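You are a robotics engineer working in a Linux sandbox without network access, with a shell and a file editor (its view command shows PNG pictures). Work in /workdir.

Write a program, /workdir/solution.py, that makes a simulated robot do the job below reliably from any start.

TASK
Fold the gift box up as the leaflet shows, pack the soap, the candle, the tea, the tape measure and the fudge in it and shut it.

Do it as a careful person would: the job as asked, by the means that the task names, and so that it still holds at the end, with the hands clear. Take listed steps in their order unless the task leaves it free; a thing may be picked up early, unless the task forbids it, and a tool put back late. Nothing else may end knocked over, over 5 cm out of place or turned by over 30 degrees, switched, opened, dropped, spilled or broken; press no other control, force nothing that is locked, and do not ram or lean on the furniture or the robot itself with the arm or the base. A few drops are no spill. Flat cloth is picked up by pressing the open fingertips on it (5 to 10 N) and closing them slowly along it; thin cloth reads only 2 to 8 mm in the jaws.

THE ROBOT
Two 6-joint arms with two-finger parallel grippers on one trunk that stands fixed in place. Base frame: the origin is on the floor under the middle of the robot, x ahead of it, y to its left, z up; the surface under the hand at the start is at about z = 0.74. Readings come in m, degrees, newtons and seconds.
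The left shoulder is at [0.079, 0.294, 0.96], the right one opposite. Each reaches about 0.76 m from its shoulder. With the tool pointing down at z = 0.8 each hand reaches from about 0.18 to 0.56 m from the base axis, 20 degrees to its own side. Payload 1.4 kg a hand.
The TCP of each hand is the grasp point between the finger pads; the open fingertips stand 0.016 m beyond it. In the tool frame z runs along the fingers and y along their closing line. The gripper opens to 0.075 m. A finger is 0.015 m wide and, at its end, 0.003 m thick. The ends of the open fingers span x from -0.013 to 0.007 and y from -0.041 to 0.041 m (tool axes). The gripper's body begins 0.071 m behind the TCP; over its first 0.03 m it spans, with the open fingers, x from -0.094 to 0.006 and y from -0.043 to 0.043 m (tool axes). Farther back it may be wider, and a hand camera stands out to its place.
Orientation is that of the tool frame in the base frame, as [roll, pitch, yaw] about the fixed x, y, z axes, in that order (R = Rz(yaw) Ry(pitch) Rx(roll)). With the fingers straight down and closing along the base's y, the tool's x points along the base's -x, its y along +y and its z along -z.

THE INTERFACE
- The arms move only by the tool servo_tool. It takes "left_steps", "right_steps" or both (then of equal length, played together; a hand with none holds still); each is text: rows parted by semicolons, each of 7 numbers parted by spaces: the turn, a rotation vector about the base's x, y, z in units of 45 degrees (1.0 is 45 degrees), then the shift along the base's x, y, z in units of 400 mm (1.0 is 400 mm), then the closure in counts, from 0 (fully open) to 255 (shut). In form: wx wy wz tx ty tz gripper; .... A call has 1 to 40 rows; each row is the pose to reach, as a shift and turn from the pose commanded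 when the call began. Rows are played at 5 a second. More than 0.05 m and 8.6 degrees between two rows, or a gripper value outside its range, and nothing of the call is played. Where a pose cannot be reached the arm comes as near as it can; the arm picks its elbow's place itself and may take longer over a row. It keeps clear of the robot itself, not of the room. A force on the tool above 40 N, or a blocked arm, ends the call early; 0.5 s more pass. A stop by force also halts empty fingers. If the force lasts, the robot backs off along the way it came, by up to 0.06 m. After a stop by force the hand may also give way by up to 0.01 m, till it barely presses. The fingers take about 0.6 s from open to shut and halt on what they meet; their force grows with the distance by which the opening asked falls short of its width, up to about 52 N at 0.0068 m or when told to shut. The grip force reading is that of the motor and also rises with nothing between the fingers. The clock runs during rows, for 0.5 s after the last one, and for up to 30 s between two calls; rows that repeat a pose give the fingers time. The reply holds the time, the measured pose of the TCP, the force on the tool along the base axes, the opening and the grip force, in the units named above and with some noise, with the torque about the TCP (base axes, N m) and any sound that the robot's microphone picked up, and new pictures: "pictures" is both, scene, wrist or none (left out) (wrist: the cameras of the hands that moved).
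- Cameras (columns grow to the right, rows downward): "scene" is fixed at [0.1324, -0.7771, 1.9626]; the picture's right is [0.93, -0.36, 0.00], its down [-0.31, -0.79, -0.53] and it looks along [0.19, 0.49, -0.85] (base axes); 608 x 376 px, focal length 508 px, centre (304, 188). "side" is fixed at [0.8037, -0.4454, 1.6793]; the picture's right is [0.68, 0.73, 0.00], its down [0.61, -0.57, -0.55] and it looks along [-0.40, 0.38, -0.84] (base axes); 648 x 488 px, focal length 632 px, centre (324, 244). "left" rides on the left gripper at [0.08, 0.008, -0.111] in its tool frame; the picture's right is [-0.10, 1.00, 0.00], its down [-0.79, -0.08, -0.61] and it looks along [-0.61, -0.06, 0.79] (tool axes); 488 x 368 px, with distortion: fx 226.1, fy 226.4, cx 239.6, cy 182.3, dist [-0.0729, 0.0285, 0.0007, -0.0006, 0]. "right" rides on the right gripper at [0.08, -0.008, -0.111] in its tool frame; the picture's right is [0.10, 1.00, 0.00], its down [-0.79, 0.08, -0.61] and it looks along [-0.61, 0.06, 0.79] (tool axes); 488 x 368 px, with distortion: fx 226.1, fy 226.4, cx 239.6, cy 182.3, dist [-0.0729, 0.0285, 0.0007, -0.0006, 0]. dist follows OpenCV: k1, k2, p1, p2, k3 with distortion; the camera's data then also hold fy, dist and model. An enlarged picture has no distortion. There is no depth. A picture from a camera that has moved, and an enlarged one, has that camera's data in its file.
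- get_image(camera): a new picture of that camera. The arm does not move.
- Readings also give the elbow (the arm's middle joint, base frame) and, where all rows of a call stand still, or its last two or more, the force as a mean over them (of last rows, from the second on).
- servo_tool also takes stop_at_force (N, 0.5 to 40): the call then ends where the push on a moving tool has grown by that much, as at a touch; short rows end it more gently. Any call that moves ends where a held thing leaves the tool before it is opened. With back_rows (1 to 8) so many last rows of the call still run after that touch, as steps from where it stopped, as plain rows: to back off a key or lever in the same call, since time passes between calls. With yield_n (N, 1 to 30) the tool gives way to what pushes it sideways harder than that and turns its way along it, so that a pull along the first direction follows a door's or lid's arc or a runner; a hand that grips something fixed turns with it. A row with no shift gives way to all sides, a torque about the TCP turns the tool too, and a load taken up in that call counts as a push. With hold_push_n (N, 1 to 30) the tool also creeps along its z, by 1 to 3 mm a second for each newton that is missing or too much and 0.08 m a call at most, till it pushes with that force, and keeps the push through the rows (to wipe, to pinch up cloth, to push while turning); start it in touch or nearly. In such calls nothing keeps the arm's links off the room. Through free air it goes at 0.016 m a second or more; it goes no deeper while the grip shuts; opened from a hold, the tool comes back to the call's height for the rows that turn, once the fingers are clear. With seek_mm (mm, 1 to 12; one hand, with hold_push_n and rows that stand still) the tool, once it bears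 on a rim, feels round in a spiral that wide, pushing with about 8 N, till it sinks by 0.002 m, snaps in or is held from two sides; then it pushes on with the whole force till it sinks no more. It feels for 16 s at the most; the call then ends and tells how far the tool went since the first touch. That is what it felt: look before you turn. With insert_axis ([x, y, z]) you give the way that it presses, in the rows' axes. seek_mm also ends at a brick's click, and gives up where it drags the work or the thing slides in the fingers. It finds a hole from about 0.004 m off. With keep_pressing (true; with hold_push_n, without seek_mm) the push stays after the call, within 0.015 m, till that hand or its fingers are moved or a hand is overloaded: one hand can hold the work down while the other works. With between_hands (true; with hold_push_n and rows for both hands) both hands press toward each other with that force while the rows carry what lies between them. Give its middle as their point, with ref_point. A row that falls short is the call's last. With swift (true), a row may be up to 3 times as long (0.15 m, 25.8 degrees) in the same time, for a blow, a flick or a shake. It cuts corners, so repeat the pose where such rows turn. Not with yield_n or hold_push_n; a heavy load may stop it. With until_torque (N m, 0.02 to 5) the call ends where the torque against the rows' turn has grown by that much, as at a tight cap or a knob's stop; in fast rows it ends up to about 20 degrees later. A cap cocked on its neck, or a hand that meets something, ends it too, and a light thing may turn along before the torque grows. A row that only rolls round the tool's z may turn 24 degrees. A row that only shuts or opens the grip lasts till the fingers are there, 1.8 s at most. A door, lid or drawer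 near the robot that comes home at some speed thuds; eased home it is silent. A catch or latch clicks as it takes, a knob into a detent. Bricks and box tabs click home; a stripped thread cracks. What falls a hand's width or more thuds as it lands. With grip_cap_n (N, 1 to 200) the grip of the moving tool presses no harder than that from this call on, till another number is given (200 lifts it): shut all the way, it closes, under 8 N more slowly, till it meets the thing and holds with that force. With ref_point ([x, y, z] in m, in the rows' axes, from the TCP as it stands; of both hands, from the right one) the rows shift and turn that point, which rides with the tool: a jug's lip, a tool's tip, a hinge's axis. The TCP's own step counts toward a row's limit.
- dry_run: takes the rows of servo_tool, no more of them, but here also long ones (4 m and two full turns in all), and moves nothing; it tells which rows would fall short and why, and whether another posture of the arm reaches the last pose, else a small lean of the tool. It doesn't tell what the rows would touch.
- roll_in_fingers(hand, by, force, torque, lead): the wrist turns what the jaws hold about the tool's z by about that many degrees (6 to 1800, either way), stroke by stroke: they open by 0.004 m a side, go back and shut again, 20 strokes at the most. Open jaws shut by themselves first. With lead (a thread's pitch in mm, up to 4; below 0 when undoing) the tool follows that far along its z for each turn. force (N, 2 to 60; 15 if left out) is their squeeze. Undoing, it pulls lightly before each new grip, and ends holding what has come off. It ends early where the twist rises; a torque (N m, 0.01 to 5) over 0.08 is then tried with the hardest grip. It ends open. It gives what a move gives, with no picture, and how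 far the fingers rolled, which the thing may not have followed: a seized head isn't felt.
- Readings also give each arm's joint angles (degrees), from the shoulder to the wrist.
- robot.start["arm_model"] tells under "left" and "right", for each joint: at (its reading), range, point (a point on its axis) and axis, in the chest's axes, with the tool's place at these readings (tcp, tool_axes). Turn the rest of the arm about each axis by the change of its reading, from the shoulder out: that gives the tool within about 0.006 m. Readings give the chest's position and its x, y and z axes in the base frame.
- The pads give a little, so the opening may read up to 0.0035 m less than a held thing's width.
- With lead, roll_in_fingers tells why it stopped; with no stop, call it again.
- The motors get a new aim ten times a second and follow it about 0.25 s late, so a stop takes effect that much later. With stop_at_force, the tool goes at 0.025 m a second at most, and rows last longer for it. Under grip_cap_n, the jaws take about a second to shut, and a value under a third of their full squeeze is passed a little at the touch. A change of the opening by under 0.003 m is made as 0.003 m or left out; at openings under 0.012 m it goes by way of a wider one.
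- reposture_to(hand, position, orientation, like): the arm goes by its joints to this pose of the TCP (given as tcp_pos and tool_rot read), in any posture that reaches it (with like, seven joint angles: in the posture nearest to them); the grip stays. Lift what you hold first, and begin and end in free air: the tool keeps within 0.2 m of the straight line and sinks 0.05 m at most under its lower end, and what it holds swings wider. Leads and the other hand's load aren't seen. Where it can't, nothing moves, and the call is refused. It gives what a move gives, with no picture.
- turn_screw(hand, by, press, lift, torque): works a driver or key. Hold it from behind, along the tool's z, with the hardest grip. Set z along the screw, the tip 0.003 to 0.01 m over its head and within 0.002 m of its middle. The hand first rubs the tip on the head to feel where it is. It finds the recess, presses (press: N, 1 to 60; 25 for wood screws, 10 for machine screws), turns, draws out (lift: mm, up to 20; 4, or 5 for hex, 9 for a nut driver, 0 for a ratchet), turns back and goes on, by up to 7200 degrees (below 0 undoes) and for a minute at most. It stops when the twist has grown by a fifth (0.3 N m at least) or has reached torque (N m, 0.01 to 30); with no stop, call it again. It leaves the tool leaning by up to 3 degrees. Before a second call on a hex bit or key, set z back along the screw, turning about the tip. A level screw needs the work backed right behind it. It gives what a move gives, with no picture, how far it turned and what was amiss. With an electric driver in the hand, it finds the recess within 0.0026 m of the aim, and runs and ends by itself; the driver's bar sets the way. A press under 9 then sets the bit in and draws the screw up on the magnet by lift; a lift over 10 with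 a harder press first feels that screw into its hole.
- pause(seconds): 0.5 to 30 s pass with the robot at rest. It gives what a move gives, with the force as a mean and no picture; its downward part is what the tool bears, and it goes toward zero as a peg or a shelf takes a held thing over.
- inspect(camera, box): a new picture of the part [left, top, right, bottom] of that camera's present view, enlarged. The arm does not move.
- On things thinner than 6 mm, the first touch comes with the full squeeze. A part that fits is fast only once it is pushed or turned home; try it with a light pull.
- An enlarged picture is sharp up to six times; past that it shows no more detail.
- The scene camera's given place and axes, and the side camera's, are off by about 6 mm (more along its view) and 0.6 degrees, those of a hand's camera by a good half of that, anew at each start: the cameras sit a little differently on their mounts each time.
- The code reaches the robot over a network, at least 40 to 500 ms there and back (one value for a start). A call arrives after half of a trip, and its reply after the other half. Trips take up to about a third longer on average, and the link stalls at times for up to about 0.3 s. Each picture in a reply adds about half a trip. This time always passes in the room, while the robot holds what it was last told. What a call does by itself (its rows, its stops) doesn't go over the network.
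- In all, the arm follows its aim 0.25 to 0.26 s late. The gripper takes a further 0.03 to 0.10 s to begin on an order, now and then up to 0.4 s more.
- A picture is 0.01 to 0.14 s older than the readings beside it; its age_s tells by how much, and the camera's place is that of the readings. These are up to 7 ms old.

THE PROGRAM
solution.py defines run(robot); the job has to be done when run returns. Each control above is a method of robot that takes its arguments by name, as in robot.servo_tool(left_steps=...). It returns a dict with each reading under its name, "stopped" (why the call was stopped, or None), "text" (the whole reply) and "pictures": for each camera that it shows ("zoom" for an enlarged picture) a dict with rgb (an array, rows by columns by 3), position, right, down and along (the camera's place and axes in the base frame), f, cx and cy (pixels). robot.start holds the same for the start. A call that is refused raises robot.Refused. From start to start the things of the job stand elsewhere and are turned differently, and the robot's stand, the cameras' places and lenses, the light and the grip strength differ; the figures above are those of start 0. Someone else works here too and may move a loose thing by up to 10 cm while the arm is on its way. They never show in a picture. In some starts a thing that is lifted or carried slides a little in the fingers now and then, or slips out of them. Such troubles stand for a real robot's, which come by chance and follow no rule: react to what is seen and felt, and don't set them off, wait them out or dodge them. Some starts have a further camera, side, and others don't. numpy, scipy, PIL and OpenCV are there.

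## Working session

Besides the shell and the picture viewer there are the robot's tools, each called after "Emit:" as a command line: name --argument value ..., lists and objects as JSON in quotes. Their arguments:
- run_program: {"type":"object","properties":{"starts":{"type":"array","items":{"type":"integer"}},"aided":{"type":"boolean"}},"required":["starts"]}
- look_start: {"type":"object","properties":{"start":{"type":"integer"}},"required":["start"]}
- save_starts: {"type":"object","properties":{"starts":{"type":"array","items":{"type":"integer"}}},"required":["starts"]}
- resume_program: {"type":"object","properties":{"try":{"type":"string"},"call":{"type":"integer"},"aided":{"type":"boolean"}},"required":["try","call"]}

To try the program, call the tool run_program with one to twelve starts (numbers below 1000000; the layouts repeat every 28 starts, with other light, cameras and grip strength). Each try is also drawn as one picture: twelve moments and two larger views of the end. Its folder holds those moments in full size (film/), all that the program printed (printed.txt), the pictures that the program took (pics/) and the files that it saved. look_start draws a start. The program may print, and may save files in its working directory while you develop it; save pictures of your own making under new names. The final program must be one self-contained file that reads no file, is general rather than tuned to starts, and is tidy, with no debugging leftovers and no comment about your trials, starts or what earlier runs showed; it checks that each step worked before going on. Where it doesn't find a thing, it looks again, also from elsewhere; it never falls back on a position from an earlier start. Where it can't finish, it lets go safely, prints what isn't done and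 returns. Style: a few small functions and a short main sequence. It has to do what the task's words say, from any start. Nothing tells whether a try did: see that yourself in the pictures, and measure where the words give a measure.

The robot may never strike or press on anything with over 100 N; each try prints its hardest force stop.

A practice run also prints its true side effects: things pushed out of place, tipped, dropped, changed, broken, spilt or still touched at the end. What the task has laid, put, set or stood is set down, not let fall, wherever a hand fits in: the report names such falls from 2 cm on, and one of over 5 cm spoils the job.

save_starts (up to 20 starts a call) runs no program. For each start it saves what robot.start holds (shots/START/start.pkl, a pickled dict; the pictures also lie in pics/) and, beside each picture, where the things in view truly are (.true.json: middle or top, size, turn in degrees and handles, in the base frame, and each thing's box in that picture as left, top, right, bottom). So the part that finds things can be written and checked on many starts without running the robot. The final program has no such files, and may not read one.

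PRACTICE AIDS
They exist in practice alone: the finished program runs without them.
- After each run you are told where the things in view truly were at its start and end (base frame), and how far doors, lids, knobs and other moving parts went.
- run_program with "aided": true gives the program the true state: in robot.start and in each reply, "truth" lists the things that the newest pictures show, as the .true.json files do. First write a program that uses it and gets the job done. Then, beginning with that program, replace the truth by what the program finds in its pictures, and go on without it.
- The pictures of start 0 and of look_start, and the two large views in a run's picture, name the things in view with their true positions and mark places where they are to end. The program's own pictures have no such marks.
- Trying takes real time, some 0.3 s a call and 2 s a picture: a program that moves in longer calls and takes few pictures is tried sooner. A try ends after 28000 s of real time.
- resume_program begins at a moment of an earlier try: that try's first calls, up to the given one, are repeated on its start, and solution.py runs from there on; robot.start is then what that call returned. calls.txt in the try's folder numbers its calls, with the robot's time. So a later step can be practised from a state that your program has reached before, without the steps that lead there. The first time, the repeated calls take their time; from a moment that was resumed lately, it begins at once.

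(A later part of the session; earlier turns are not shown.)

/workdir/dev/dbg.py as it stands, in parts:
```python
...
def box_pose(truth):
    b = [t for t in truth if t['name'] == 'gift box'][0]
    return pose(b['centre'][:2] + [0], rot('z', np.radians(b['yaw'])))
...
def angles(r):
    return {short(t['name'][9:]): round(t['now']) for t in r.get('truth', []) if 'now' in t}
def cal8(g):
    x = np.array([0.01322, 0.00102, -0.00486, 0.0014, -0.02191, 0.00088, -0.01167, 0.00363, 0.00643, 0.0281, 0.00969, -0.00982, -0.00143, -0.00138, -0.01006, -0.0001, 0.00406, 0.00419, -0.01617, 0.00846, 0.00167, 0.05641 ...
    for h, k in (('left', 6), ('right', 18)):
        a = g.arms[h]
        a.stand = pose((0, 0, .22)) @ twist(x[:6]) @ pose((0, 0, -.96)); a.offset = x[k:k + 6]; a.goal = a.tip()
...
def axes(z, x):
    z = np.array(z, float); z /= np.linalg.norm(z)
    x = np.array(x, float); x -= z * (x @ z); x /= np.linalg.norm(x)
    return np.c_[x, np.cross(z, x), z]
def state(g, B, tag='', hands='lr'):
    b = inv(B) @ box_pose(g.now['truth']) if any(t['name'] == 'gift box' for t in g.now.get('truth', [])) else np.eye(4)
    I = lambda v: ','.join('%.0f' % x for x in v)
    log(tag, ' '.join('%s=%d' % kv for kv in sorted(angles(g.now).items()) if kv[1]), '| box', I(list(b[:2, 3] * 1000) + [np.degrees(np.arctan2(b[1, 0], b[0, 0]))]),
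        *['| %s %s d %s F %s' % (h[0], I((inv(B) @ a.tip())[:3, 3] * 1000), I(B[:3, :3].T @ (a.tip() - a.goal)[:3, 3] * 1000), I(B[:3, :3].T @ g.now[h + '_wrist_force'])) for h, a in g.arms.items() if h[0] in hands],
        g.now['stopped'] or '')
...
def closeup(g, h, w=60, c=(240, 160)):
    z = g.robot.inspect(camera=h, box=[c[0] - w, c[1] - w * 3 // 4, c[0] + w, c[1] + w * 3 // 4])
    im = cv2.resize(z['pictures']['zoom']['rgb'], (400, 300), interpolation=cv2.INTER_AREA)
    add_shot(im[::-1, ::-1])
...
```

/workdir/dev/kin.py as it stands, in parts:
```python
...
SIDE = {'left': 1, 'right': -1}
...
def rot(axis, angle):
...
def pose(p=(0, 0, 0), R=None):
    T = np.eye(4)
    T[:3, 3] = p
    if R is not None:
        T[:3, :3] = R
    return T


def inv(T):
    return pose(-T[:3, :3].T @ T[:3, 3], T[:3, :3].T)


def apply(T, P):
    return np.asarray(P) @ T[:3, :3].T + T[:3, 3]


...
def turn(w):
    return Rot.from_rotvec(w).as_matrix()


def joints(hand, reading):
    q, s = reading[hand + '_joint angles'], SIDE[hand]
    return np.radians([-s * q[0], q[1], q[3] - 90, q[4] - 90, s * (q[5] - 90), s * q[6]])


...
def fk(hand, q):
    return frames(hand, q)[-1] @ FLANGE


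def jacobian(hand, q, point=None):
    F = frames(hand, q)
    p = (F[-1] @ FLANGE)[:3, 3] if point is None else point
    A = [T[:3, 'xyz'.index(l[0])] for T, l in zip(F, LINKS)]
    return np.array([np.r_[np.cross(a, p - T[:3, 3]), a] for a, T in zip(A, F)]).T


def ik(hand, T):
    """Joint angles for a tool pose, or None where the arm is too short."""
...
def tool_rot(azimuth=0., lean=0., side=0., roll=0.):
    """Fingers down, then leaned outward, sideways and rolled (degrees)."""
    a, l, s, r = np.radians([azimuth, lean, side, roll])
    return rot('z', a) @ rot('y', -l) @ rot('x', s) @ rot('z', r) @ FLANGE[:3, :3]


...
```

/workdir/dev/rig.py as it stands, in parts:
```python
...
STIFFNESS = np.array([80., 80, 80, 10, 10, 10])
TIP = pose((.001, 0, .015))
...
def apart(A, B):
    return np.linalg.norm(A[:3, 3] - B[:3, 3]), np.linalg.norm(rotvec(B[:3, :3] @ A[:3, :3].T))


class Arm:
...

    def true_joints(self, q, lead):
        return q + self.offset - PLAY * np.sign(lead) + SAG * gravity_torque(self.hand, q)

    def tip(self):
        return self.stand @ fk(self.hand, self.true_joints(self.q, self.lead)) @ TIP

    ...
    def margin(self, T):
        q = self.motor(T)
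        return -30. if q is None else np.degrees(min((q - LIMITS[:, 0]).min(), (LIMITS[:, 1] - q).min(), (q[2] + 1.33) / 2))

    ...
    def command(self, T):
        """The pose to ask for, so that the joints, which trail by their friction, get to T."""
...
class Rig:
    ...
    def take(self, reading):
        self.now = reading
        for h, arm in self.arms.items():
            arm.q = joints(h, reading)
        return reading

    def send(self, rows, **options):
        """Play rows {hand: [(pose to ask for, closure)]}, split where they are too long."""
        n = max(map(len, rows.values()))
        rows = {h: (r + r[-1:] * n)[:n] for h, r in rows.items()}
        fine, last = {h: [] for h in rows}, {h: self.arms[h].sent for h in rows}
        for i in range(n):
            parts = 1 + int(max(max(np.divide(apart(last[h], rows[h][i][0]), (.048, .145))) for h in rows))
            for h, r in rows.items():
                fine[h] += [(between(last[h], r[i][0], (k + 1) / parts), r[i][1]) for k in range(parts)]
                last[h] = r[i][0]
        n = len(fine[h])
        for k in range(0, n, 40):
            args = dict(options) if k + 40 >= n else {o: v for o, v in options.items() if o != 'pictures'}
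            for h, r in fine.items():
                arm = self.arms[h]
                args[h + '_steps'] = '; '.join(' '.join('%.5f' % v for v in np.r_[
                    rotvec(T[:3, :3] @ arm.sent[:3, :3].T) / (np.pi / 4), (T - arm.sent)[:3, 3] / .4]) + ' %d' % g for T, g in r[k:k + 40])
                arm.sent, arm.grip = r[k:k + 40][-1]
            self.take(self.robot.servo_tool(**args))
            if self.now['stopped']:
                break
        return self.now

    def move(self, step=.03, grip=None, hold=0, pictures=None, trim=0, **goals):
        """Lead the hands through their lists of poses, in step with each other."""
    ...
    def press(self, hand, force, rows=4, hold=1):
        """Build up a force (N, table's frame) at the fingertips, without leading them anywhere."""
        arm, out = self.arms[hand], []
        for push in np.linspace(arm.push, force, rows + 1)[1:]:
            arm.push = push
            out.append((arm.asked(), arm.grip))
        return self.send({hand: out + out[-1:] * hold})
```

View /workdir/tmp/a.png

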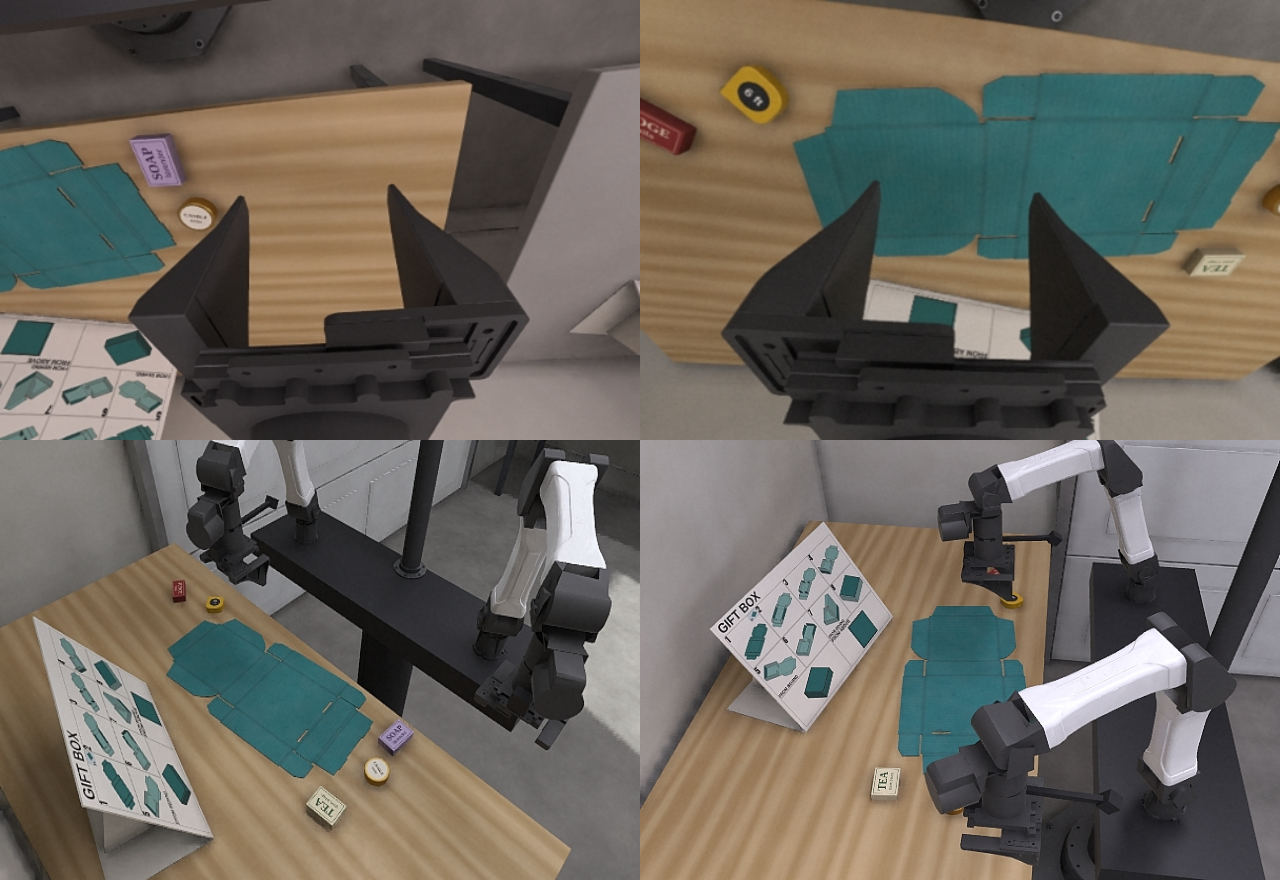

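```bash
cd /workdir; python3 - <<'E'
s=open('dev/rig.py').read()
s=s.replace("""            if self.now['stopped']:
                break
        return self.now
""","""            if self.now['stopped'] or 'out of reach' in self.now['text']:
                for h in rows:
                    self.arms[h].restart()
                break
        return self.now
""")
s=s.replace("""    def true_joints(self""","""    def restart(self):
        self.aim, self.lead, self.sent, self.push = self.q.copy(), np.zeros(6), fk(self.hand, self.q), np.zeros(3)
        self.goal = self.tip()

    def true_joints(self""")
open('dev/rig.py','w').write(s)
s=open('dev/dbg.py').read()
s=s.replace("round(t['now']) for","round(t['now'], 1) for").replace("'%s=%d' % kv for kv in sorted(angles(g.now).items()) if kv[1]","'%s=%g' % kv for kv in sorted(angles(g.now).items()) if kv[1]")
open('dev/dbg.py','w').write(s)
E
cat > tmp/e.py <<'E'
def run(robot):
    g = Rig(robot); cal8(g)
    B = box_pose(robot.start['truth'])
    L, R = g.arms['left'], g.arms['right']
    def P(x, y, z, M): return pose(apply(B, np.array([x, y, z]) / 1000), M)
    Mp = B[:3, :3] @ axes((-.2, .6, -1), (0, -1, 0))
    g.move(right=pose((.4, -.45, .15), tool_rot(-20, 10)))
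    g.move(left=P(10, 180, 40, Mp), grip=0, hold=1, pictures='scene')
    g.move(left=P(10, 180, 6, Mp), step=.006, hold=1)
    g.press('left', (0, 0, -15)); state(g, B, 'pin')
    for name, lean, grip, N, rows in (('pad', 62, 0, 3, 1), ('pad', 62, 0, 6, 1), ('pad', 62, 0, 6, 6), ('pad', 25, 0, 5, 1), ('shut', 55, 255, 5, 1), ('shut', 15, 255, 5, 1)):
        s = np.radians(lean)
        B = box_pose(g.now['truth'])
        Ml = B[:3, :3] @ axes((0, -np.sin(s), -np.cos(s)), (1, 0, 0))
        off = np.zeros(3)
        if grip == 0:
            off = 38.5 * (B[:3, :3].T @ Ml)[:, 1]; off *= np.sign(off[2])
        Q = lambda y, z: P(-20 + off[0], y + off[1], z + off[2], Ml)
        c = (240, 160) if grip else (179, 153)
        y0 = 363
        g.move(right=Q(y0, 25), grip=grip)
        g.move(right=Q(y0, 12), step=.006)
        g.move(right=Q(y0, 0), step=.003, hold=1); state(g, B, '%s %d N=%d rows %d' % (name, lean, N, rows), 'r')
        g.move(right=Q(y0 - 9, 0), step=.002)
        g.press('right', B[:3, :3] @ (0, -N, -1.5)); state(g, B, '   in', 'r'); closeup(g, 'right', 40, c)
        R.push = B[:3, :3] @ (0, -N, 0)
        g.move(right=Q(y0 - 9, 20), step=.0205 / rows, hold=1); state(g, B, '   up', 'r')
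        R.push = np.zeros(3)
        if angles(g.now).get('LF', 0) + angles(g.now).get('LID', 0) > 8: closeup(g, 'right', 80, c); break
        g.move(right=Q(y0, 25))
E
cat > mk.sh <<'E'
cat dev/kin.py dev/rig.py dev/model0.py dev/dbg.py tmp/e.py > solution.py
E
sh mk.sh
```

```text
(no output)
```

Emit:
run_program --starts '[8]' --aided true

```text
start 8: the program crashed; ended at 13 s after 4 calls; force stops 0; side effects: gift box lid is still touched; picture: runs/014_start8/film.png
truly, at the start (base frame, m): gift box middle [0.424, 0.001, 0.741], turned -173.0 degrees; soap middle [0.319, 0.248, 0.75], turned 177.0 degrees; gift box inside top [0.424, -0.001, 0.743], turned -173.0 degrees; candle middle [0.412, 0.268, 0.75], turned 73.0 degrees; tea middle [0.542, 0.242, 0.75], turned -84.0 degrees; tape measure middle [0.35, -0.38, 0.749], turned 42.0 degrees; fudge middle [0.391, -0.501, 0.75], turned 57.0 degrees; gift box right lid wing middle [0.353, -0.241, 0.741], turned to 0.0 degrees (shut 90.0, open 0.0); gift box right back ear middle [0.329, -0.128, 0.741], turned to 0.0 degrees (shut 90.0, open 0.0); gift box lid middle [0.453, -0.224, 0.741], turned to 0.0 degrees (shut 90.0, open 0.0); gift box back wall middle [0.439, -0.114, 0.741], turned to -0.0 degrees (shut 90.0, open 0.0); gift box right side middle [0.313, -0.013, 0.741], turned to 0.0 degrees (shut 90.0, open 0.0); gift box lid flap middle [0.467, -0.33, 0.741], turned to 0.0 degrees (shut 90.0, open 0.0); gift box left lid wing middle [0.554, -0.214, 0.741], turned to 0.0 degrees (shut 90.0, open 0.0); gift box left back ear middle [0.549, -0.099, 0.741], turned to 0.0 degrees (shut 90.0, open 0.0); gift box left side middle [0.534, 0.016, 0.741], turned to 0.0 degrees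 (shut 90.0, open 0.0)
truly, at the end (base frame, m): gift box middle [0.424, -0.001, 0.742], turned -172.0 degrees; soap middle [0.319, 0.248, 0.75], turned 177.0 degrees; gift box inside top [0.424, -0.003, 0.743], turned -172.0 degrees; candle middle [0.412, 0.268, 0.75], turned 73.0 degrees; tea middle [0.542, 0.242, 0.75], turned -84.0 degrees; tape measure middle [0.35, -0.38, 0.749], turned 42.0 degrees; fudge middle [0.391, -0.501, 0.75], turned 57.0 degrees; gift box lid middle [0.454, -0.226, 0.741], turned to 0.1 degrees (shut 90.0, open 0.0); gift box back wall middle [0.439, -0.116, 0.742], turned to -0.1 degrees (shut 90.0, open 0.0); gift box right lid wing middle [0.354, -0.243, 0.742], turned to 0.2 degrees (shut 90.0, open 0.0); gift box right back ear middle [0.329, -0.13, 0.742], turned to 0.0 degrees (shut 90.0, open 0.0); gift box left lid wing middle [0.555, -0.216, 0.742], turned to 0.0 degrees (shut 90.0, open 0.0); gift box left back ear middle [0.549, -0.101, 0.742], turned to -0.0 degrees (shut 90.0, open 0.0); gift box lid flap middle [0.468, -0.332, 0.742], turned to 0.0 degrees (shut 90.0, open 0.0); gift box right side middle [0.314, -0.016, 0.742], turned to 0.0 degrees (shut 90.0, open 0.0); gift box left side middle [0.534, 0.014, 0.742], turned to 0.0 degrees (shut 90.0, open 0.0)
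truly, parts that move: gift box right lid wing turns from 90 (shut) to 0 (open) degrees: 0 at the start, 0 to 0.2 on the way, 0.2 at the end; gift box right back ear turns from 90 (shut) to 0 (open) degrees: 0 at the start, 0 to 0 on the way, 0 at the end; gift box lid turns from 90 (shut) to 0 (open) degrees: 0 at the start, 0 to 0.1 on the way, 0.1 at the end; gift box back wall turns from 90 (shut) to 0 (open) degrees: -0 at the start, -0.1 to -0 on the way, -0.1 at the end; gift box right side turns from 90 (shut) to 0 (open) degrees: 0 at the start, 0 to 0 on the way, 0 at the end; gift box lid flap turns from 90 (shut) to 0 (open) degrees: 0 at the start, 0 to 0 on the way, 0 at the end; gift box left lid wing turns from 90 (shut) to 0 (open) degrees: 0 at the start, 0 to 0 on the way, 0 at the end; gift box left back ear turns from 90 (shut) to 0 (open) degrees: 0 at the start, 0 to 0 on the way, -0 at the end
Traceback (most recent call last):
  File "solution.py", line 389, in run
    g.move(right=Q(y0, 25), grip=grip)
    ~~~~~~^^^^^^^^^^^^^^^^^^^^^^^^^^^^
  File "solution.py", line 230, in move
    rows[h] += [(self.arms[h].command(between(*e, (k + 1) / n)), g) for k in range(n)]
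                 ~~~~~~~~~~~~~~~~~~~~^^^^^^^^^^^^^^^^^^^^^^^^^^
  File "solution.py", line 166, in command
    raise RuntimeError('out of reach %s' % T[:3, 3])
RuntimeError: out of reach [ 0.4835 -0.3498  0.0673]
```

```bash
cd /workdir; cat $(ls -d runs/* | tail -1)/out.txt
```

```text
  NOTE stops so far: 1
  NOTE stopped in row 5 (left hand): the arm was blocked (hand on something outside); the commanded pose is now the measured one
pin BW=-0.1 LID=0.1 RLW=0.2 | box 0,2,1 | l 14,182,10 d 0,0,0 F -1,-2,6 | r 78,447,150 d -1,2,0 F 0,-0,0 stopped in row 5 (left hand): the arm was blocked (hand on something outside); the commanded pose is now the measured one
```

```bash
cd /workdir; cat > dev/fake.py <<'E'
"""Kinematic stand-in for dry checks: python3 dev/fake.py START"""
import sys, pickle, json, glob, os, runpy, numpy as np
sys.path.insert(0, '/workdir/dev')
import kin
from kin import *
class Fake:
    class Refused(Exception): pass
    def __init__(self, n):
        self.start = pickle.load(open('/workdir/shots/%d/start.pkl' % n, 'rb'))
        d = json.load(open('/workdir/shots/%d/pics/000_scene.true.json' % n))
        self.start['truth'] = d['things']
        self.now = dict(self.start); self.T = {h: fk(h, joints(h, self.start)) for h in SIDE}; self.calls = 0; self.rows = 0
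    def servo_tool(self, **k):
        self.calls += 1
        r = dict(self.now, stopped=None, text='')
        for h in SIDE:
            if h + '_steps' in k:
                rows = np.array([x.split() for x in k[h + '_steps'].split(';')], float)
                for x in rows:
                    T = pose(self.T[h][:3, 3] + .4 * x[3:6], turn(x[:3] * np.pi / 4) @ self.T[h][:3, :3])
                    if margin(h, T) < 0: print('call', self.calls, h, 'margin', round(margin(h, T), 1), T[:3, 3].round(3), None if ik(h, T) is None else np.degrees(ik(h, T)).round())
                self.T[h] = T; q = np.degrees(ik(h, T)); s = SIDE[h]
                r[h + '_joint angles'] = [-s * q[0], q[1], 0, q[2] + 90, q[3] + 90, s * q[4] + 90, s * q[5]]
        self.now = r
        return r
    def inspect(self, **k): return {'pictures': {'zoom': self.start['pictures']['left']}}
    def get_image(self, camera): return {'pictures': {camera: self.start['pictures'][camera]}}
    def pause(self, **k): return dict(self.now)
os.makedirs('/tmp/fk', exist_ok=True); os.chdir('/tmp/fk')
f = Fake(int(sys.argv[1]))
runpy.run_path('/workdir/solution.py')['run'](f)
print('ok', f.calls)
E
python3 -c "
import json
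print(json.load(open('shots/8/pics/000_scene.true.json')).keys())"
cat dev/kin.py dev/rig.py > /tmp/k.py; cat >> /tmp/k.py <<'E'
def axes(z, x):
    z = np.array(z, float); z /= np.linalg.norm(z)
    x = np.array(x, float); x -= z * (x @ z); x /= np.linalg.norm(x)
    return np.c_[x, np.cross(z, x), z]
B=pose((.424,.001,.74),rot('z',np.radians(-173)))
for z,F,p in (((-.2,.6,-1),15,(10,180,6)),((-.3,.9,-1),18,(20,215,6)),((0,0,-1),15,(10,100,6)),((-.2,.3,-1),15,(10,100,6))):
    T=pose(apply(B,np.array(p)/1000),B[:3,:3]@axes(z,(0,-1,0)))@inv(TIP)
    q=ik('left',T); J=jacobian('left',q,(T@TIP)[:3,3]); dq=np.array([0,0,-F])@J[:3]/STIFFNESS
    print(np.degrees(dq).round(1),apart(T,fk('left',q+dq)))
for lean in (25,45,62):
  for az in (0,20,40):
    s=np.radians(lean); a=np.radians(az)
    Ml=B[:3,:3]@rot('z',-a)@axes((0,-np.sin(s),-np.cos(s)),(1,0,0))
    off=38.5*(B[:3,:3].T@Ml)[:,1]; off*=np.sign(off[2])
    print(lean,az,[round(margin('right',pose(apply(B,(np.array([x,363,0])+off)/1000),Ml)@inv(TIP))) for x in (0,50)])
E
python3 /tmp/k.py
```

```text
dict_keys(['time_s', 'things'])
[ 0.   6.3  3.7  8.8 -0.2  0.8] (np.float64(0.12200571055584716), np.float64(0.3304858828750596))
[ 0.   7.9  4.8 15.2 -0.1  1.3] (np.float64(0.17749401373068213), np.float64(0.4911861562348567))Traceback (most recent call last):
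  File "/tmp/k.py", line 251, in <module>
    q=ik('left',T); J=jacobian('left',q,(T@TIP)[:3,3]); dq=np.array([0,0,-F])@J[:3]/STIFFNESS
                      ~~~~~~~~^^^^^^^^^^^^^^^^^^^^^^^^
  File "/tmp/k.py", line 63, in jacobian
    F = frames(hand, q)
  File "/tmp/k.py", line 52, in frames
    for (axis, offset), a in zip(LINKS, q):
                             ~~~^^^^^^^^^^
TypeError: 'NoneType' object is not iterable
```

```bash
cd /workdir; sed -i 's/,((0,0,-1),15,(10,100,6)),((-.2,.3,-1),15,(10,100,6))/,((-.2,.2,-1),15,(50,-20,6))/' /tmp/k.py; python3 /tmp/k.py
```

```text
[ 0.   6.3  3.7  8.8 -0.2  0.8] (np.float64(0.12200571055584716), np.float64(0.3304858828750596))
[ 0.   7.9  4.8 15.2 -0.1  1.3] (np.float64(0.17749401373068213), np.float64(0.4911861562348567))
[ 0.   4.3  2.5  2.9 -2.9  0.8] (np.float64(0.06114765508315236), np.float64(0.17653177453141086))
25 0 [27, 35]
25 20 [32, 40]
25 40 [37, 45]
45 0 [3, 15]
45 20 [29, 37]
45 40 [40, 43]
62 0 [-30, -14]
62 20 [15, 19]
62 40 [26, 26]
```

```bash
cd /workdir; cat > tmp/e.py <<'E'
def run(robot):
    g = Rig(robot); cal8(g)
    B = box_pose(robot.start['truth'])
    L, R = g.arms['left'], g.arms['right']
    def P(x, y, z, M): return pose(apply(B, np.array([x, y, z]) / 1000), M)
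    Mp = B[:3, :3] @ axes((-.2, .2, -1), (0, -1, 0))
    g.move(right=pose((.4, -.45, .15), tool_rot(-20, 10)))
    g.move(left=P(30, -20, 40, Mp), grip=0, hold=1, pictures='scene')
    g.move(left=P(30, -20, 6, Mp), step=.006, hold=1)
    g.press('left', (0, 0, -15)); state(g, B, 'pin')
    for name, lean, grip, N, rows in (('pad', 62, 0, 3, 6), ('pad', 62, 0, 3, 1), ('pad', 62, 0, 6, 1), ('pad', 25, 0, 5, 1), ('shut', 55, 255, 5, 1), ('shut', 15, 255, 5, 1)):
        s = np.radians(lean)
        B = box_pose(g.now['truth'])
        Ml = B[:3, :3] @ rot('z', -.4) @ axes((0, -np.sin(s), -np.cos(s)), (1, 0, 0))
        off = np.zeros(3)
        if grip == 0:
            off = 38.5 * (B[:3, :3].T @ Ml)[:, 1]; off *= np.sign(off[2])
        Q = lambda y, z: P(35 + off[0], y + off[1], z + off[2], Ml)
        c = (240, 160) if grip else (179, 153)
        y0 = 365
        g.move(right=Q(y0, 40), grip=grip)
        g.move(right=Q(y0, 12), step=.006)
        g.move(right=Q(y0, 0), step=.003, hold=1); state(g, B, '%s %d N=%d rows %d' % (name, lean, N, rows), 'r'); closeup(g, 'right', 40, c)
        g.move(right=Q(y0 - 9, 0), step=.002)
        g.press('right', B[:3, :3] @ (0, -N, -1.5)); state(g, B, '   in', 'r'); closeup(g, 'right', 40, c)
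        R.push = B[:3, :3] @ (0, -N, 0)
        g.move(right=Q(y0 - 9, 20), step=.0205 / rows, hold=1, pictures='scene'); state(g, B, '   up', 'r')
        R.push = np.zeros(3)
        closeup(g, 'right', 80, c)
        if sum(angles(g.now).get(k, 0) for k in ('LF', 'LID', 'BW')) > 3: break
        g.move(right=Q(y0, 25))
E
sh mk.sh; python3 dev/fake.py 8
```

```text
ok 46
```

Emit:
run_program --starts '[8]' --aided true

```text
start 8: the program ran to its end; ended at 23 s after 13 calls; force stops 0; side effects: gift box is still touched; gift box flap is still touched; picture: runs/015_start8/film.png
truly, at the start (base frame, m): gift box middle [0.424, 0.001, 0.741], turned -173.0 degrees; soap middle [0.319, 0.248, 0.75], turned 177.0 degrees; gift box inside top [0.424, -0.001, 0.743], turned -173.0 degrees; candle middle [0.412, 0.268, 0.75], turned 73.0 degrees; tea middle [0.542, 0.242, 0.75], turned -84.0 degrees; tape measure middle [0.35, -0.38, 0.749], turned 42.0 degrees; fudge middle [0.391, -0.501, 0.75], turned 57.0 degrees; gift box right lid wing middle [0.353, -0.241, 0.741], turned to 0.0 degrees (shut 90.0, open 0.0); gift box right back ear middle [0.329, -0.128, 0.741], turned to 0.0 degrees (shut 90.0, open 0.0); gift box lid middle [0.453, -0.224, 0.741], turned to 0.0 degrees (shut 90.0, open 0.0); gift box back wall middle [0.439, -0.114, 0.741], turned to -0.0 degrees (shut 90.0, open 0.0); gift box right side middle [0.313, -0.013, 0.741], turned to 0.0 degrees (shut 90.0, open 0.0); gift box lid flap middle [0.467, -0.33, 0.741], turned to 0.0 degrees (shut 90.0, open 0.0); gift box left lid wing middle [0.554, -0.214, 0.741], turned to 0.0 degrees (shut 90.0, open 0.0); gift box left back ear middle [0.549, -0.099, 0.741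], turned to 0.0 degrees (shut 90.0, open 0.0); gift box left side middle [0.534, 0.016, 0.741], turned to 0.0 degrees (shut 90.0, open 0.0)
truly, at the end (base frame, m): gift box middle [0.424, 0.001, 0.741], turned -173.0 degrees; soap middle [0.319, 0.248, 0.75], turned 177.0 degrees; gift box inside top [0.424, -0.001, 0.743], turned -173.0 degrees; candle middle [0.412, 0.268, 0.75], turned 73.0 degrees; tea middle [0.542, 0.242, 0.75], turned -84.0 degrees; tape measure middle [0.35, -0.38, 0.749], turned 42.0 degrees; fudge middle [0.391, -0.501, 0.75], turned 57.0 degrees; gift box lid flap middle [0.467, -0.329, 0.759], turned to 0.2 degrees (shut 90.0, open 0.0); gift box right side middle [0.313, -0.013, 0.741], turned to 0.1 degrees (shut 90.0, open 0.0); gift box front wall middle [0.408, 0.116, 0.742], turned to 0.0 degrees (shut 90.0, open 0.0); gift box right front ear middle [0.298, 0.103, 0.742], turned to 0.0 degrees (shut 90.0, open 0.0); gift box wall top middle [0.405, 0.144, 0.742], turned to -0.0 degrees (shut 90.0, open 0.0); gift box lid middle [0.453, -0.224, 0.75], turned to 2.7 degrees (shut 90.0, open 0.0); gift box back wall middle [0.439, -0.114, 0.742], turned to 1.9 degrees (shut 90.0, open 0.0); gift box left side middle [0.534, 0.016, 0.742], turned to 0.0 degrees (shut 90.0, open 0.0); gift box right lid wing middle [0.353, -0.24, 0.75], turned to 0.0 degrees (shut 90.0, open 0.0)
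truly, parts that move: gift box right lid wing turns from 90 (shut) to 0 (open) degrees: 0 at the start, 0 to 0 on the way, 0 at the end; gift box right back ear turns from 90 (shut) to 0 (open) degrees: 0 at the start, 0 to 0 on the way, 0 at the end; gift box lid turns from 90 (shut) to 0 (open) degrees: 0 at the start, 0 to 2.7 on the way, 2.7 at the end; gift box back wall turns from 90 (shut) to 0 (open) degrees: -0 at the start, -0 to 1.9 on the way, 1.9 at the end; gift box right side turns from 90 (shut) to 0 (open) degrees: 0 at the start, 0 to 0.1 on the way, 0.1 at the end; gift box lid flap turns from 90 (shut) to 0 (open) degrees: 0 at the start, 0 to 0.2 on the way, 0.2 at the end; gift box left lid wing turns from 90 (shut) to 0 (open) degrees: 0 at the start, 0 to 0 on the way, 0 at the end; gift box left back ear turns from 90 (shut) to 0 (open) degrees: 0 at the start, 0 to 0 on the way, 0 at the end
```

```bash
cd /workdir; d=$(ls -d runs/* | tail -1); cat $d/out.txt; cp $d/sheet.png tmp/a.png
```

```text
pin  | box 0,0,-0 | l 32,-21,8 d 2,-1,2 F -1,-1,20 | r 78,446,150 d -0,2,-0 F 2,-1,-0 
pad 62 N=3 rows 6  | box 0,0,-0 | r 27,351,34 d -1,2,-0 F 3,-1,2 
   in  | box 0,0,1 | r 27,341,33 d -0,2,-1 F -1,6,-1 
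   up BW=1.9 LF=0.1 LID=2.6 RS=0.1 | box 0,0,-0 | r 28,340,53 d -0,1,-1 F -2,4,-2 
```

View /workdir/tmp/a.png

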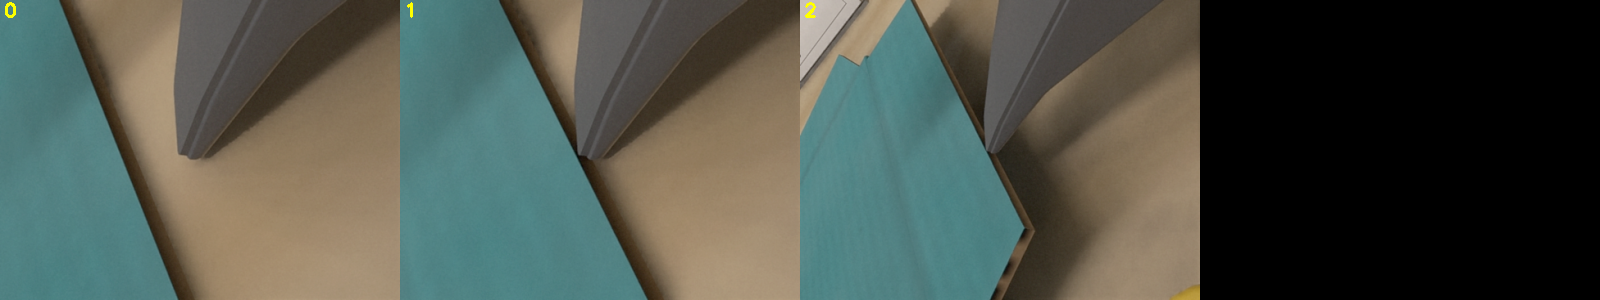

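```bash
cd /workdir; cat > tmp/e.py <<'E'
def run(robot):
    g = Rig(robot); cal8(g)
    B = box_pose(robot.start['truth'])
    L, R = g.arms['left'], g.arms['right']
    def P(x, y, z, M): return pose(apply(B, np.array([x, y, z]) / 1000), M)
    Mp = B[:3, :3] @ axes((-.2, .2, -1), (0, -1, 0))
    g.move(right=pose((.4, -.45, .15), tool_rot(-20, 10)))
    g.move(left=P(30, -40, 40, Mp), grip=0, hold=1, pictures='scene')
    g.move(left=P(30, -40, 6, Mp), step=.006, hold=1)
    g.press('left', (0, 0, -15)); state(g, B, 'pin')
    s = np.radians(62); N = 3
    Ml = B[:3, :3] @ rot('z', -.4) @ axes((0, -np.sin(s), -np.cos(s)), (1, 0, 0))
    off = 38.5 * (B[:3, :3].T @ Ml)[:, 1]; off *= np.sign(off[2])
    Q = lambda y, z: P(35 + off[0], y + off[1], z + off[2], Ml)
    A = lambda a, r=241: Q(115 + r * np.cos(np.radians(a)), r * np.sin(np.radians(a)))
    c = (179, 153); y0 = 365
    g.move(right=Q(y0, 40), grip=0)
    g.move(right=Q(y0, 12), step=.006)
    g.move(right=Q(y0, 0), step=.003, hold=1)
    g.move(right=Q(y0 - 9, 0), step=.002)
    g.press('right', B[:3, :3] @ (0, -N, -1.5))
    for a in (5, 10, 15, 20, 25):
        R.push = B[:3, :3] @ (0, -N * np.cos(np.radians(a)), -N * np.sin(np.radians(a)))
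        g.move(right=A(a), step=.004, hold=1, pictures='scene'); state(g, B, '   up %d' % a, 'r'); closeup(g, 'right', 80, c)
    R.push = np.zeros(3)
    g.move(right=A(25, 270), step=.01, hold=1, pictures='scene'); state(g, B, 'released', 'r')
    for k in range(3):
        g.take(robot.pause(seconds=5)); state(g, B, 'wait', 'r')
    g.move(right=Q(385, 3), step=.01)
    g.move(right=Q(310, 4), step=.01); state(g, B, 'under', 'r'); closeup(g, 'right', 80, c)
    for a in (20, 40, 50, 60):
        g.move(right=[A(b, 180) for b in (a - 15, a - 10, a - 5, a)], step=.01, hold=1, pictures='scene'); state(g, B, '   up %d' % a, 'r'); closeup(g, 'right', 120, c)
        g.move(right=[A(b, 180) for b in range(a - 5, 0, -5)], step=.01, hold=1, pictures='scene'); state(g, B, '   back', 'r')
E
sh mk.sh; python3 dev/fake.py 8
```

```text
ok 25
```

Emit:
run_program --starts '[8]' --aided true

```text
start 8: the program ran to its end; ended at 88 s after 38 calls; force stops 0; side effects: gift box is still touched; picture: runs/016_start8/film.png
truly, at the start (base frame, m): gift box middle [0.424, 0.001, 0.741], turned -173.0 degrees; soap middle [0.319, 0.248, 0.75], turned 177.0 degrees; gift box inside top [0.424, -0.001, 0.743], turned -173.0 degrees; candle middle [0.412, 0.268, 0.75], turned 73.0 degrees; tea middle [0.542, 0.242, 0.75], turned -84.0 degrees; tape measure middle [0.35, -0.38, 0.749], turned 42.0 degrees; fudge middle [0.391, -0.501, 0.75], turned 57.0 degrees; gift box right lid wing middle [0.353, -0.241, 0.741], turned to 0.0 degrees (shut 90.0, open 0.0); gift box right back ear middle [0.329, -0.128, 0.741], turned to 0.0 degrees (shut 90.0, open 0.0); gift box lid middle [0.453, -0.224, 0.741], turned to 0.0 degrees (shut 90.0, open 0.0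); gift box back wall middle [0.439, -0.114, 0.741], turned to -0.0 degrees (shut 90.0, open 0.0); gift box right side middle [0.313, -0.013, 0.741], turned to 0.0 degrees (shut 90.0, open 0.0); gift box lid flap middle [0.467, -0.33, 0.741], turned to 0.0 degrees (shut 90.0, open 0.0); gift box left lid wing middle [0.554, -0.214, 0.741], turned to 0.0 degrees (shut 90.0, open 0.0); gift box left back ear middle [0.549, -0.099, 0.741], turned to 0.0 degrees (shut 90.0, open 0.0); gift box left side middle [0.534, 0.016, 0.741], turned to 0.0 degrees (shut 90.0, open 0.0)
truly, at the end (base frame, m): gift box middle [0.423, 0.001, 0.741], turned -172.0 degrees; soap middle [0.319, 0.248, 0.75], turned 177.0 degrees; gift box inside top [0.424, 0.0, 0.743], turned -172.0 degrees; candle middle [0.412, 0.268, 0.75], turned 73.0 degrees; tea middle [0.542, 0.242, 0.75], turned -84.0 degrees; tape measure middle [0.35, -0.38, 0.749], turned 42.0 degrees; fudge middle [0.391, -0.501, 0.75], turned 57.0 degrees; gift box lid flap middle [0.467, -0.33, 0.742], turned to 0.5 degrees (shut 90.0, open 0.0); gift box front wall middle [0.408, 0.117, 0.742], turned to 0.1 degrees (shut 90.0, open 0.0); gift box lid middle [0.453, -0.224, 0.742], turned to -0.0 degrees (shut 90.0, open 0.0); gift box right side middle [0.313, -0.013, 0.741], turned to 0.1 degrees (shut 90.0, open 0.0); gift box right lid wing middle [0.353, -0.241, 0.741], turned to 0.0 degrees (shut 90.0, open 0.0); gift box wall top middle [0.405, 0.144, 0.742], turned to -0.0 degrees (shut 90.0, open 0.0); gift box right front ear middle [0.298, 0.103, 0.742], turned to 0.0 degrees (shut 90.0, open 0.0); gift box inner wall middle [0.401, 0.171, 0.742], turned to -0.0 degrees (shut 90.0, open 0.0); gift box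 left side middle [0.534, 0.016, 0.742], turned to -0.0 degrees (shut 90.0, open 0.0)
truly, parts that move: gift box right lid wing turns from 90 (shut) to 0 (open) degrees: 0 at the start, 0 to 0 on the way, 0 at the end; gift box right back ear turns from 90 (shut) to 0 (open) degrees: 0 at the start, 0 to 0 on the way, 0 at the end; gift box lid turns from 90 (shut) to 0 (open) degrees: 0 at the start, 0 to 10.1 on the way, -0 at the end; gift box back wall turns from 90 (shut) to 0 (open) degrees: -0 at the start, -0 to -0 on the way, 0 at the end; gift box right side turns from 90 (shut) to 0 (open) degrees: 0 at the start, 0 to 0.1 on the way, 0.1 at the end; gift box lid flap turns from 90 (shut) to 0 (open) degrees: 0 at the start, 0 to 1.9 on the way, 0.5 at the end; gift box left lid wing turns from 90 (shut) to 0 (open) degrees: 0 at the start, 0 to 0 on the way, 0 at the end; gift box left back ear turns from 90 (shut) to 0 (open) degrees: 0 at the start, 0 to 0 on the way, 0 at the end
```

```bash
cd /workdir; d=$(ls -d runs/* | tail -1); cat $d/out.txt; cp $d/sheet.png tmp/a.png
```

```text
pin  | box 0,0,-0 | l 32,-42,8 d 2,-2,2 F -1,-1,21 | r 78,448,150 d -1,3,0 F 2,-1,-0 
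   up 5 LF=0.2 LID=2.7 | box 0,0,1 | r 28,340,54 d -0,1,-1 F -2,4,-1 
   up 10 LF=0.8 LID=5.3 | box 0,0,-0 | r 28,337,75 d -0,2,-1 F -2,5,-0 
   up 15 LF=1.4 LID=7.8 | box 0,0,-0 | r 28,333,94 d -0,2,-3 F -1,5,0 
   up 20 LF=1.9 LID=10.1 | box 0,0,-0 | r 28,328,112 d -0,3,-4 F -2,5,-0 
   up 25 LF=0.9 RS=0.1 | box 0,0,-0 | r 32,310,134 d 4,-7,-2 F -1,1,-0 
released LF=0.9 RS=0.1 | box 0,0,-0 | r 28,343,146 d 0,-0,-2 F 2,-4,-1 
wait LF=0.9 RS=0.1 | box 0,0,-0 | r 28,343,147 d 0,0,-2 F 2,-2,0 
wait LF=0.9 RS=0.1 | box 0,0,-0 | r 28,344,146 d 0,1,-2 F 2,-2,0 
wait LF=0.9 RS=0.1 | box 0,0,-0 | r 28,345,146 d 0,1,-2 F 1,-1,0 
under LF=0.5 RS=0.1 | box 1,-0,-0 | r 30,294,38 d 2,0,0 F -2,2,-1 
   up 20 LF=0.5 RS=0.1 | box 1,-0,-0 | r 31,268,95 d 3,0,-0 F -2,1,-1 
   back LF=0.5 RS=0.1 | box 1,-0,-0 | r 28,277,48 d 0,-0,-2 F 2,-2,2 
   up 40 RS=0.1 | box 1,-0,1 | r 28,238,149 d -0,2,-1 F -1,2,0 
   back LF=0.5 RS=0.1 | box 1,-0,1 | r 28,278,49 d 0,-0,-1 F 1,-2,2 
   up 50 FW=0.1 RS=0.1 | box 1,-0,1 | r 27,215,171 d -1,1,-1 F -2,2,-1 
   back FW=0.1 LF=0.5 RS=0.1 | box 1,-0,1 | r 27,278,49 d -1,1,-1 F 1,-3,1 
   up 60 FW=0.1 RS=0.1 | box 1,-0,1 | r 28,190,190 d 0,1,1 F -1,1,1 
   back FW=0.1 LF=0.5 RS=0.1 | box 1,-0,1 | r 27,278,49 d -1,1,-1 F 2,-2,1 
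```

View /workdir/tmp/a.png

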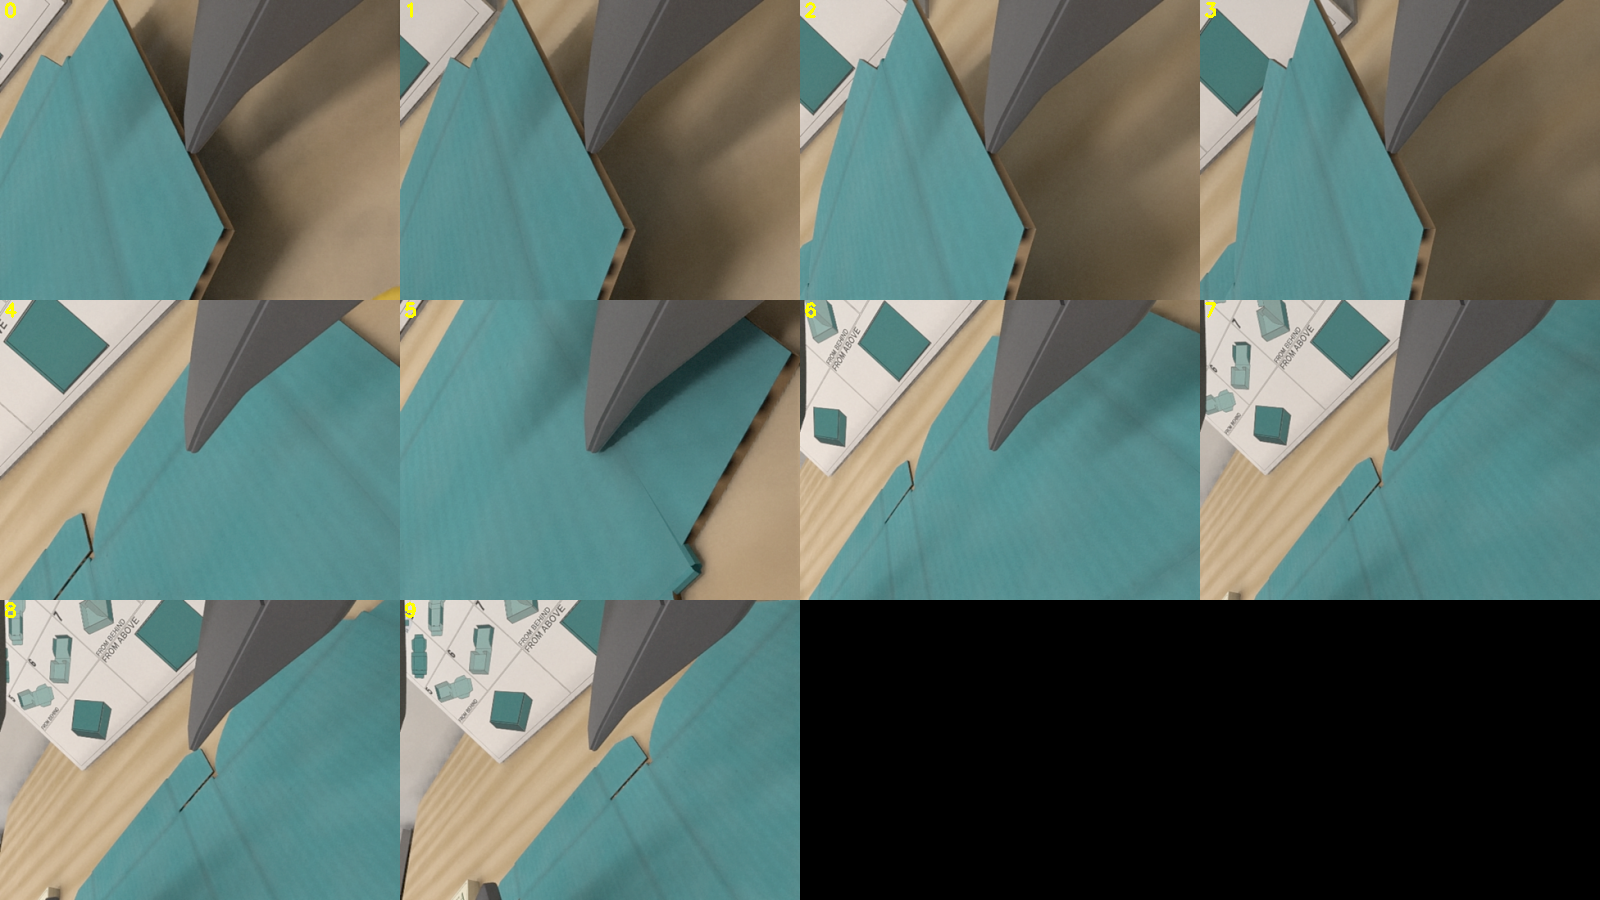

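```bash
cd /workdir; python3 - <<'E'
s=open('dev/rig.py').read()
s+='''
    def play(self, hand, path, grip=None, **options):
        """One row for each (pose, force) of the path."""
        arm, rows = self.arms[hand], []
        for T, arm.push in path:
            rows.append((arm.command(T), arm.grip if grip is None else grip))
        return self.send({hand: rows}, **options)
'''
open('dev/rig.py','w').write(s)
E
cat > tmp/e.py <<'E'
def run(robot):
    g = Rig(robot); cal8(g)
    B = box_pose(robot.start['truth'])
    L, R = g.arms['left'], g.arms['right']
    def P(x, y, z, M): return pose(apply(B, np.array([x, y, z]) / 1000), M)
    Mp = B[:3, :3] @ axes((-.2, .3, -1), (0, -1, 0))
    g.move(right=pose((.35, -.25, .15), tool_rot(20, 10)))
    g.move(left=P(-20, -50, 40, Mp), grip=0, hold=1, pictures='scene')
    g.move(left=P(-20, -50, 6, Mp), step=.006, hold=1)
    g.press('left', (0, 0, -15)); state(g, B, 'pin')
    for lean, N, top, da in ((20, 4, 30, 10), (20, 4, 60, 10), (20, 6, 90, 15), (5, 5, 60, 15), (20, 5, 60, 6)):
        s = np.radians(lean)
        B = box_pose(g.now['truth'])
        Ml = B[:3, :3] @ axes((-np.sin(s), -.1, -np.cos(s)), (0, 1, 0))
        Q = lambda x, z: P(x, 70, z, Ml)
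        g.move(right=Q(146, 30), grip=255)
        g.move(right=Q(146, 10), step=.006)
        g.move(right=Q(146, 0), step=.003, hold=1); state(g, B, 'lean %d N=%d top %d da %d' % (lean, N, top, da), 'r')
        g.move(right=Q(138, 0), step=.002)
        g.press('right', B[:3, :3] @ (-N, 0, -1.5)); state(g, B, '   in', 'r'); closeup(g, 'right', 40)
        path = [(Q(86.5 + 51 * np.cos(a), 1.5 + 51 * np.sin(a)), B[:3, :3] @ (-N * np.cos(a), 0, -N * np.sin(a))) for a in np.radians(np.arange(da, top + 1, da))]
        g.play('right', path, pictures='scene'); state(g, B, '   up', 'r'); closeup(g, 'right', 80)
        R.push = np.zeros(3)
        a = np.radians(top)
        g.move(right=Q(86.5 + 75 * np.cos(a), 75 * np.sin(a)), pictures='scene'); state(g, B, '   off', 'r')
        if angles(g.now).get('RS', 0) > 8: break
    for k in range(2):
        g.take(robot.pause(seconds=5)); state(g, B, 'wait', 'r')
E
sh mk.sh; python3 dev/fake.py 8
```

```text
ok 39
```

Emit:
run_program --starts '[8]' --aided true

```text
start 8: the program ran to its end; ended at 76 s after 51 calls; force stops 0; side effects: gift box is still touched; picture: runs/017_start8/film.png
truly, at the start (base frame, m): gift box middle [0.424, 0.001, 0.741], turned -173.0 degrees; soap middle [0.319, 0.248, 0.75], turned 177.0 degrees; gift box inside top [0.424, -0.001, 0.743], turned -173.0 degrees; candle middle [0.412, 0.268, 0.75], turned 73.0 degrees; tea middle [0.542, 0.242, 0.75], turned -84.0 degrees; tape measure middle [0.35, -0.38, 0.749], turned 42.0 degrees; fudge middle [0.391, -0.501, 0.75], turned 57.0 degrees; gift box right lid wing middle [0.353, -0.241, 0.741], turned to 0.0 degrees (shut 90.0, open 0.0); gift box right back ear middle [0.329, -0.128, 0.741], turned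 to 0.0 degrees (shut 90.0, open 0.0); gift box lid middle [0.453, -0.224, 0.741], turned to 0.0 degrees (shut 90.0, open 0.0); gift box back wall middle [0.439, -0.114, 0.741], turned to -0.0 degrees (shut 90.0, open 0.0); gift box right side middle [0.313, -0.013, 0.741], turned to 0.0 degrees (shut 90.0, open 0.0); gift box lid flap middle [0.467, -0.33, 0.741], turned to 0.0 degrees (shut 90.0, open 0.0); gift box left lid wing middle [0.554, -0.214, 0.741], turned to 0.0 degrees (shut 90.0, open 0.0); gift box left back ear middle [0.549, -0.099, 0.741], turned to 0.0 degrees (shut 90.0, open 0.0); gift box left side middle [0.534, 0.016, 0.741], turned to 0.0 degrees (shut 90.0, open 0.0)
truly, at the end (base frame, m): gift box middle [0.424, 0.001, 0.741], turned -172.0 degrees; soap middle [0.319, 0.248, 0.75], turned 177.0 degrees; gift box inside top [0.424, 0.0, 0.743], turned -172.0 degrees; candle middle [0.412, 0.268, 0.75], turned 73.0 degrees; tea middle [0.542, 0.242, 0.75], turned -84.0 degrees; tape measure middle [0.35, -0.38, 0.749], turned 42.0 degrees; fudge middle [0.391, -0.501, 0.75], turned 57.0 degrees; gift box front wall middle [0.408, 0.116, 0.742], turned to 0.0 degrees (shut 90.0, open 0.0); gift box wall top middle [0.404, 0.144, 0.742], turned to -0.0 degrees (shut 90.0, open 0.0); gift box right side middle [0.314, -0.014, 0.742], turned to 0.8 degrees (shut 90.0, open 0.0); gift box right back ear middle [0.33, -0.129, 0.742], turned to 0.0 degrees (shut 90.0, open 0.0); gift box left side middle [0.534, 0.017, 0.741], turned to 0.0 degrees (shut 90.0, open 0.0); gift box left front ear middle [0.518, 0.133, 0.742], turned to 0.0 degrees (shut 90.0, open 0.0); gift box inner wall middle [0.4, 0.171, 0.742], turned to -0.0 degrees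 (shut 90.0, open 0.0); gift box right front ear middle [0.298, 0.102, 0.742], turned to 0.0 degrees (shut 90.0, open 0.0); gift box back wall middle [0.44, -0.114, 0.741], turned to 0.0 degrees (shut 90.0, open 0.0)
truly, parts that move: gift box right lid wing turns from 90 (shut) to 0 (open) degrees: 0 at the start, 0 to 0 on the way, 0 at the end; gift box right back ear turns from 90 (shut) to 0 (open) degrees: 0 at the start, 0 to 0 on the way, 0 at the end; gift box lid turns from 90 (shut) to 0 (open) degrees: 0 at the start, 0 to 0 on the way, 0 at the end; gift box back wall turns from 90 (shut) to 0 (open) degrees: -0 at the start, -0 to -0 on the way, 0 at the end; gift box right side turns from 90 (shut) to 0 (open) degrees: 0 at the start, 0 to 1.4 on the way, 0.8 at the end; gift box lid flap turns from 90 (shut) to 0 (open) degrees: 0 at the start, 0 to 0 on the way, 0 at the end; gift box left lid wing turns from 90 (shut) to 0 (open) degrees: 0 at the start, 0 to 0 on the way, 0 at the end; gift box left back ear turns from 90 (shut) to 0 (open) degrees: 0 at the start, 0 to 0 on the way, 0 at the end
```

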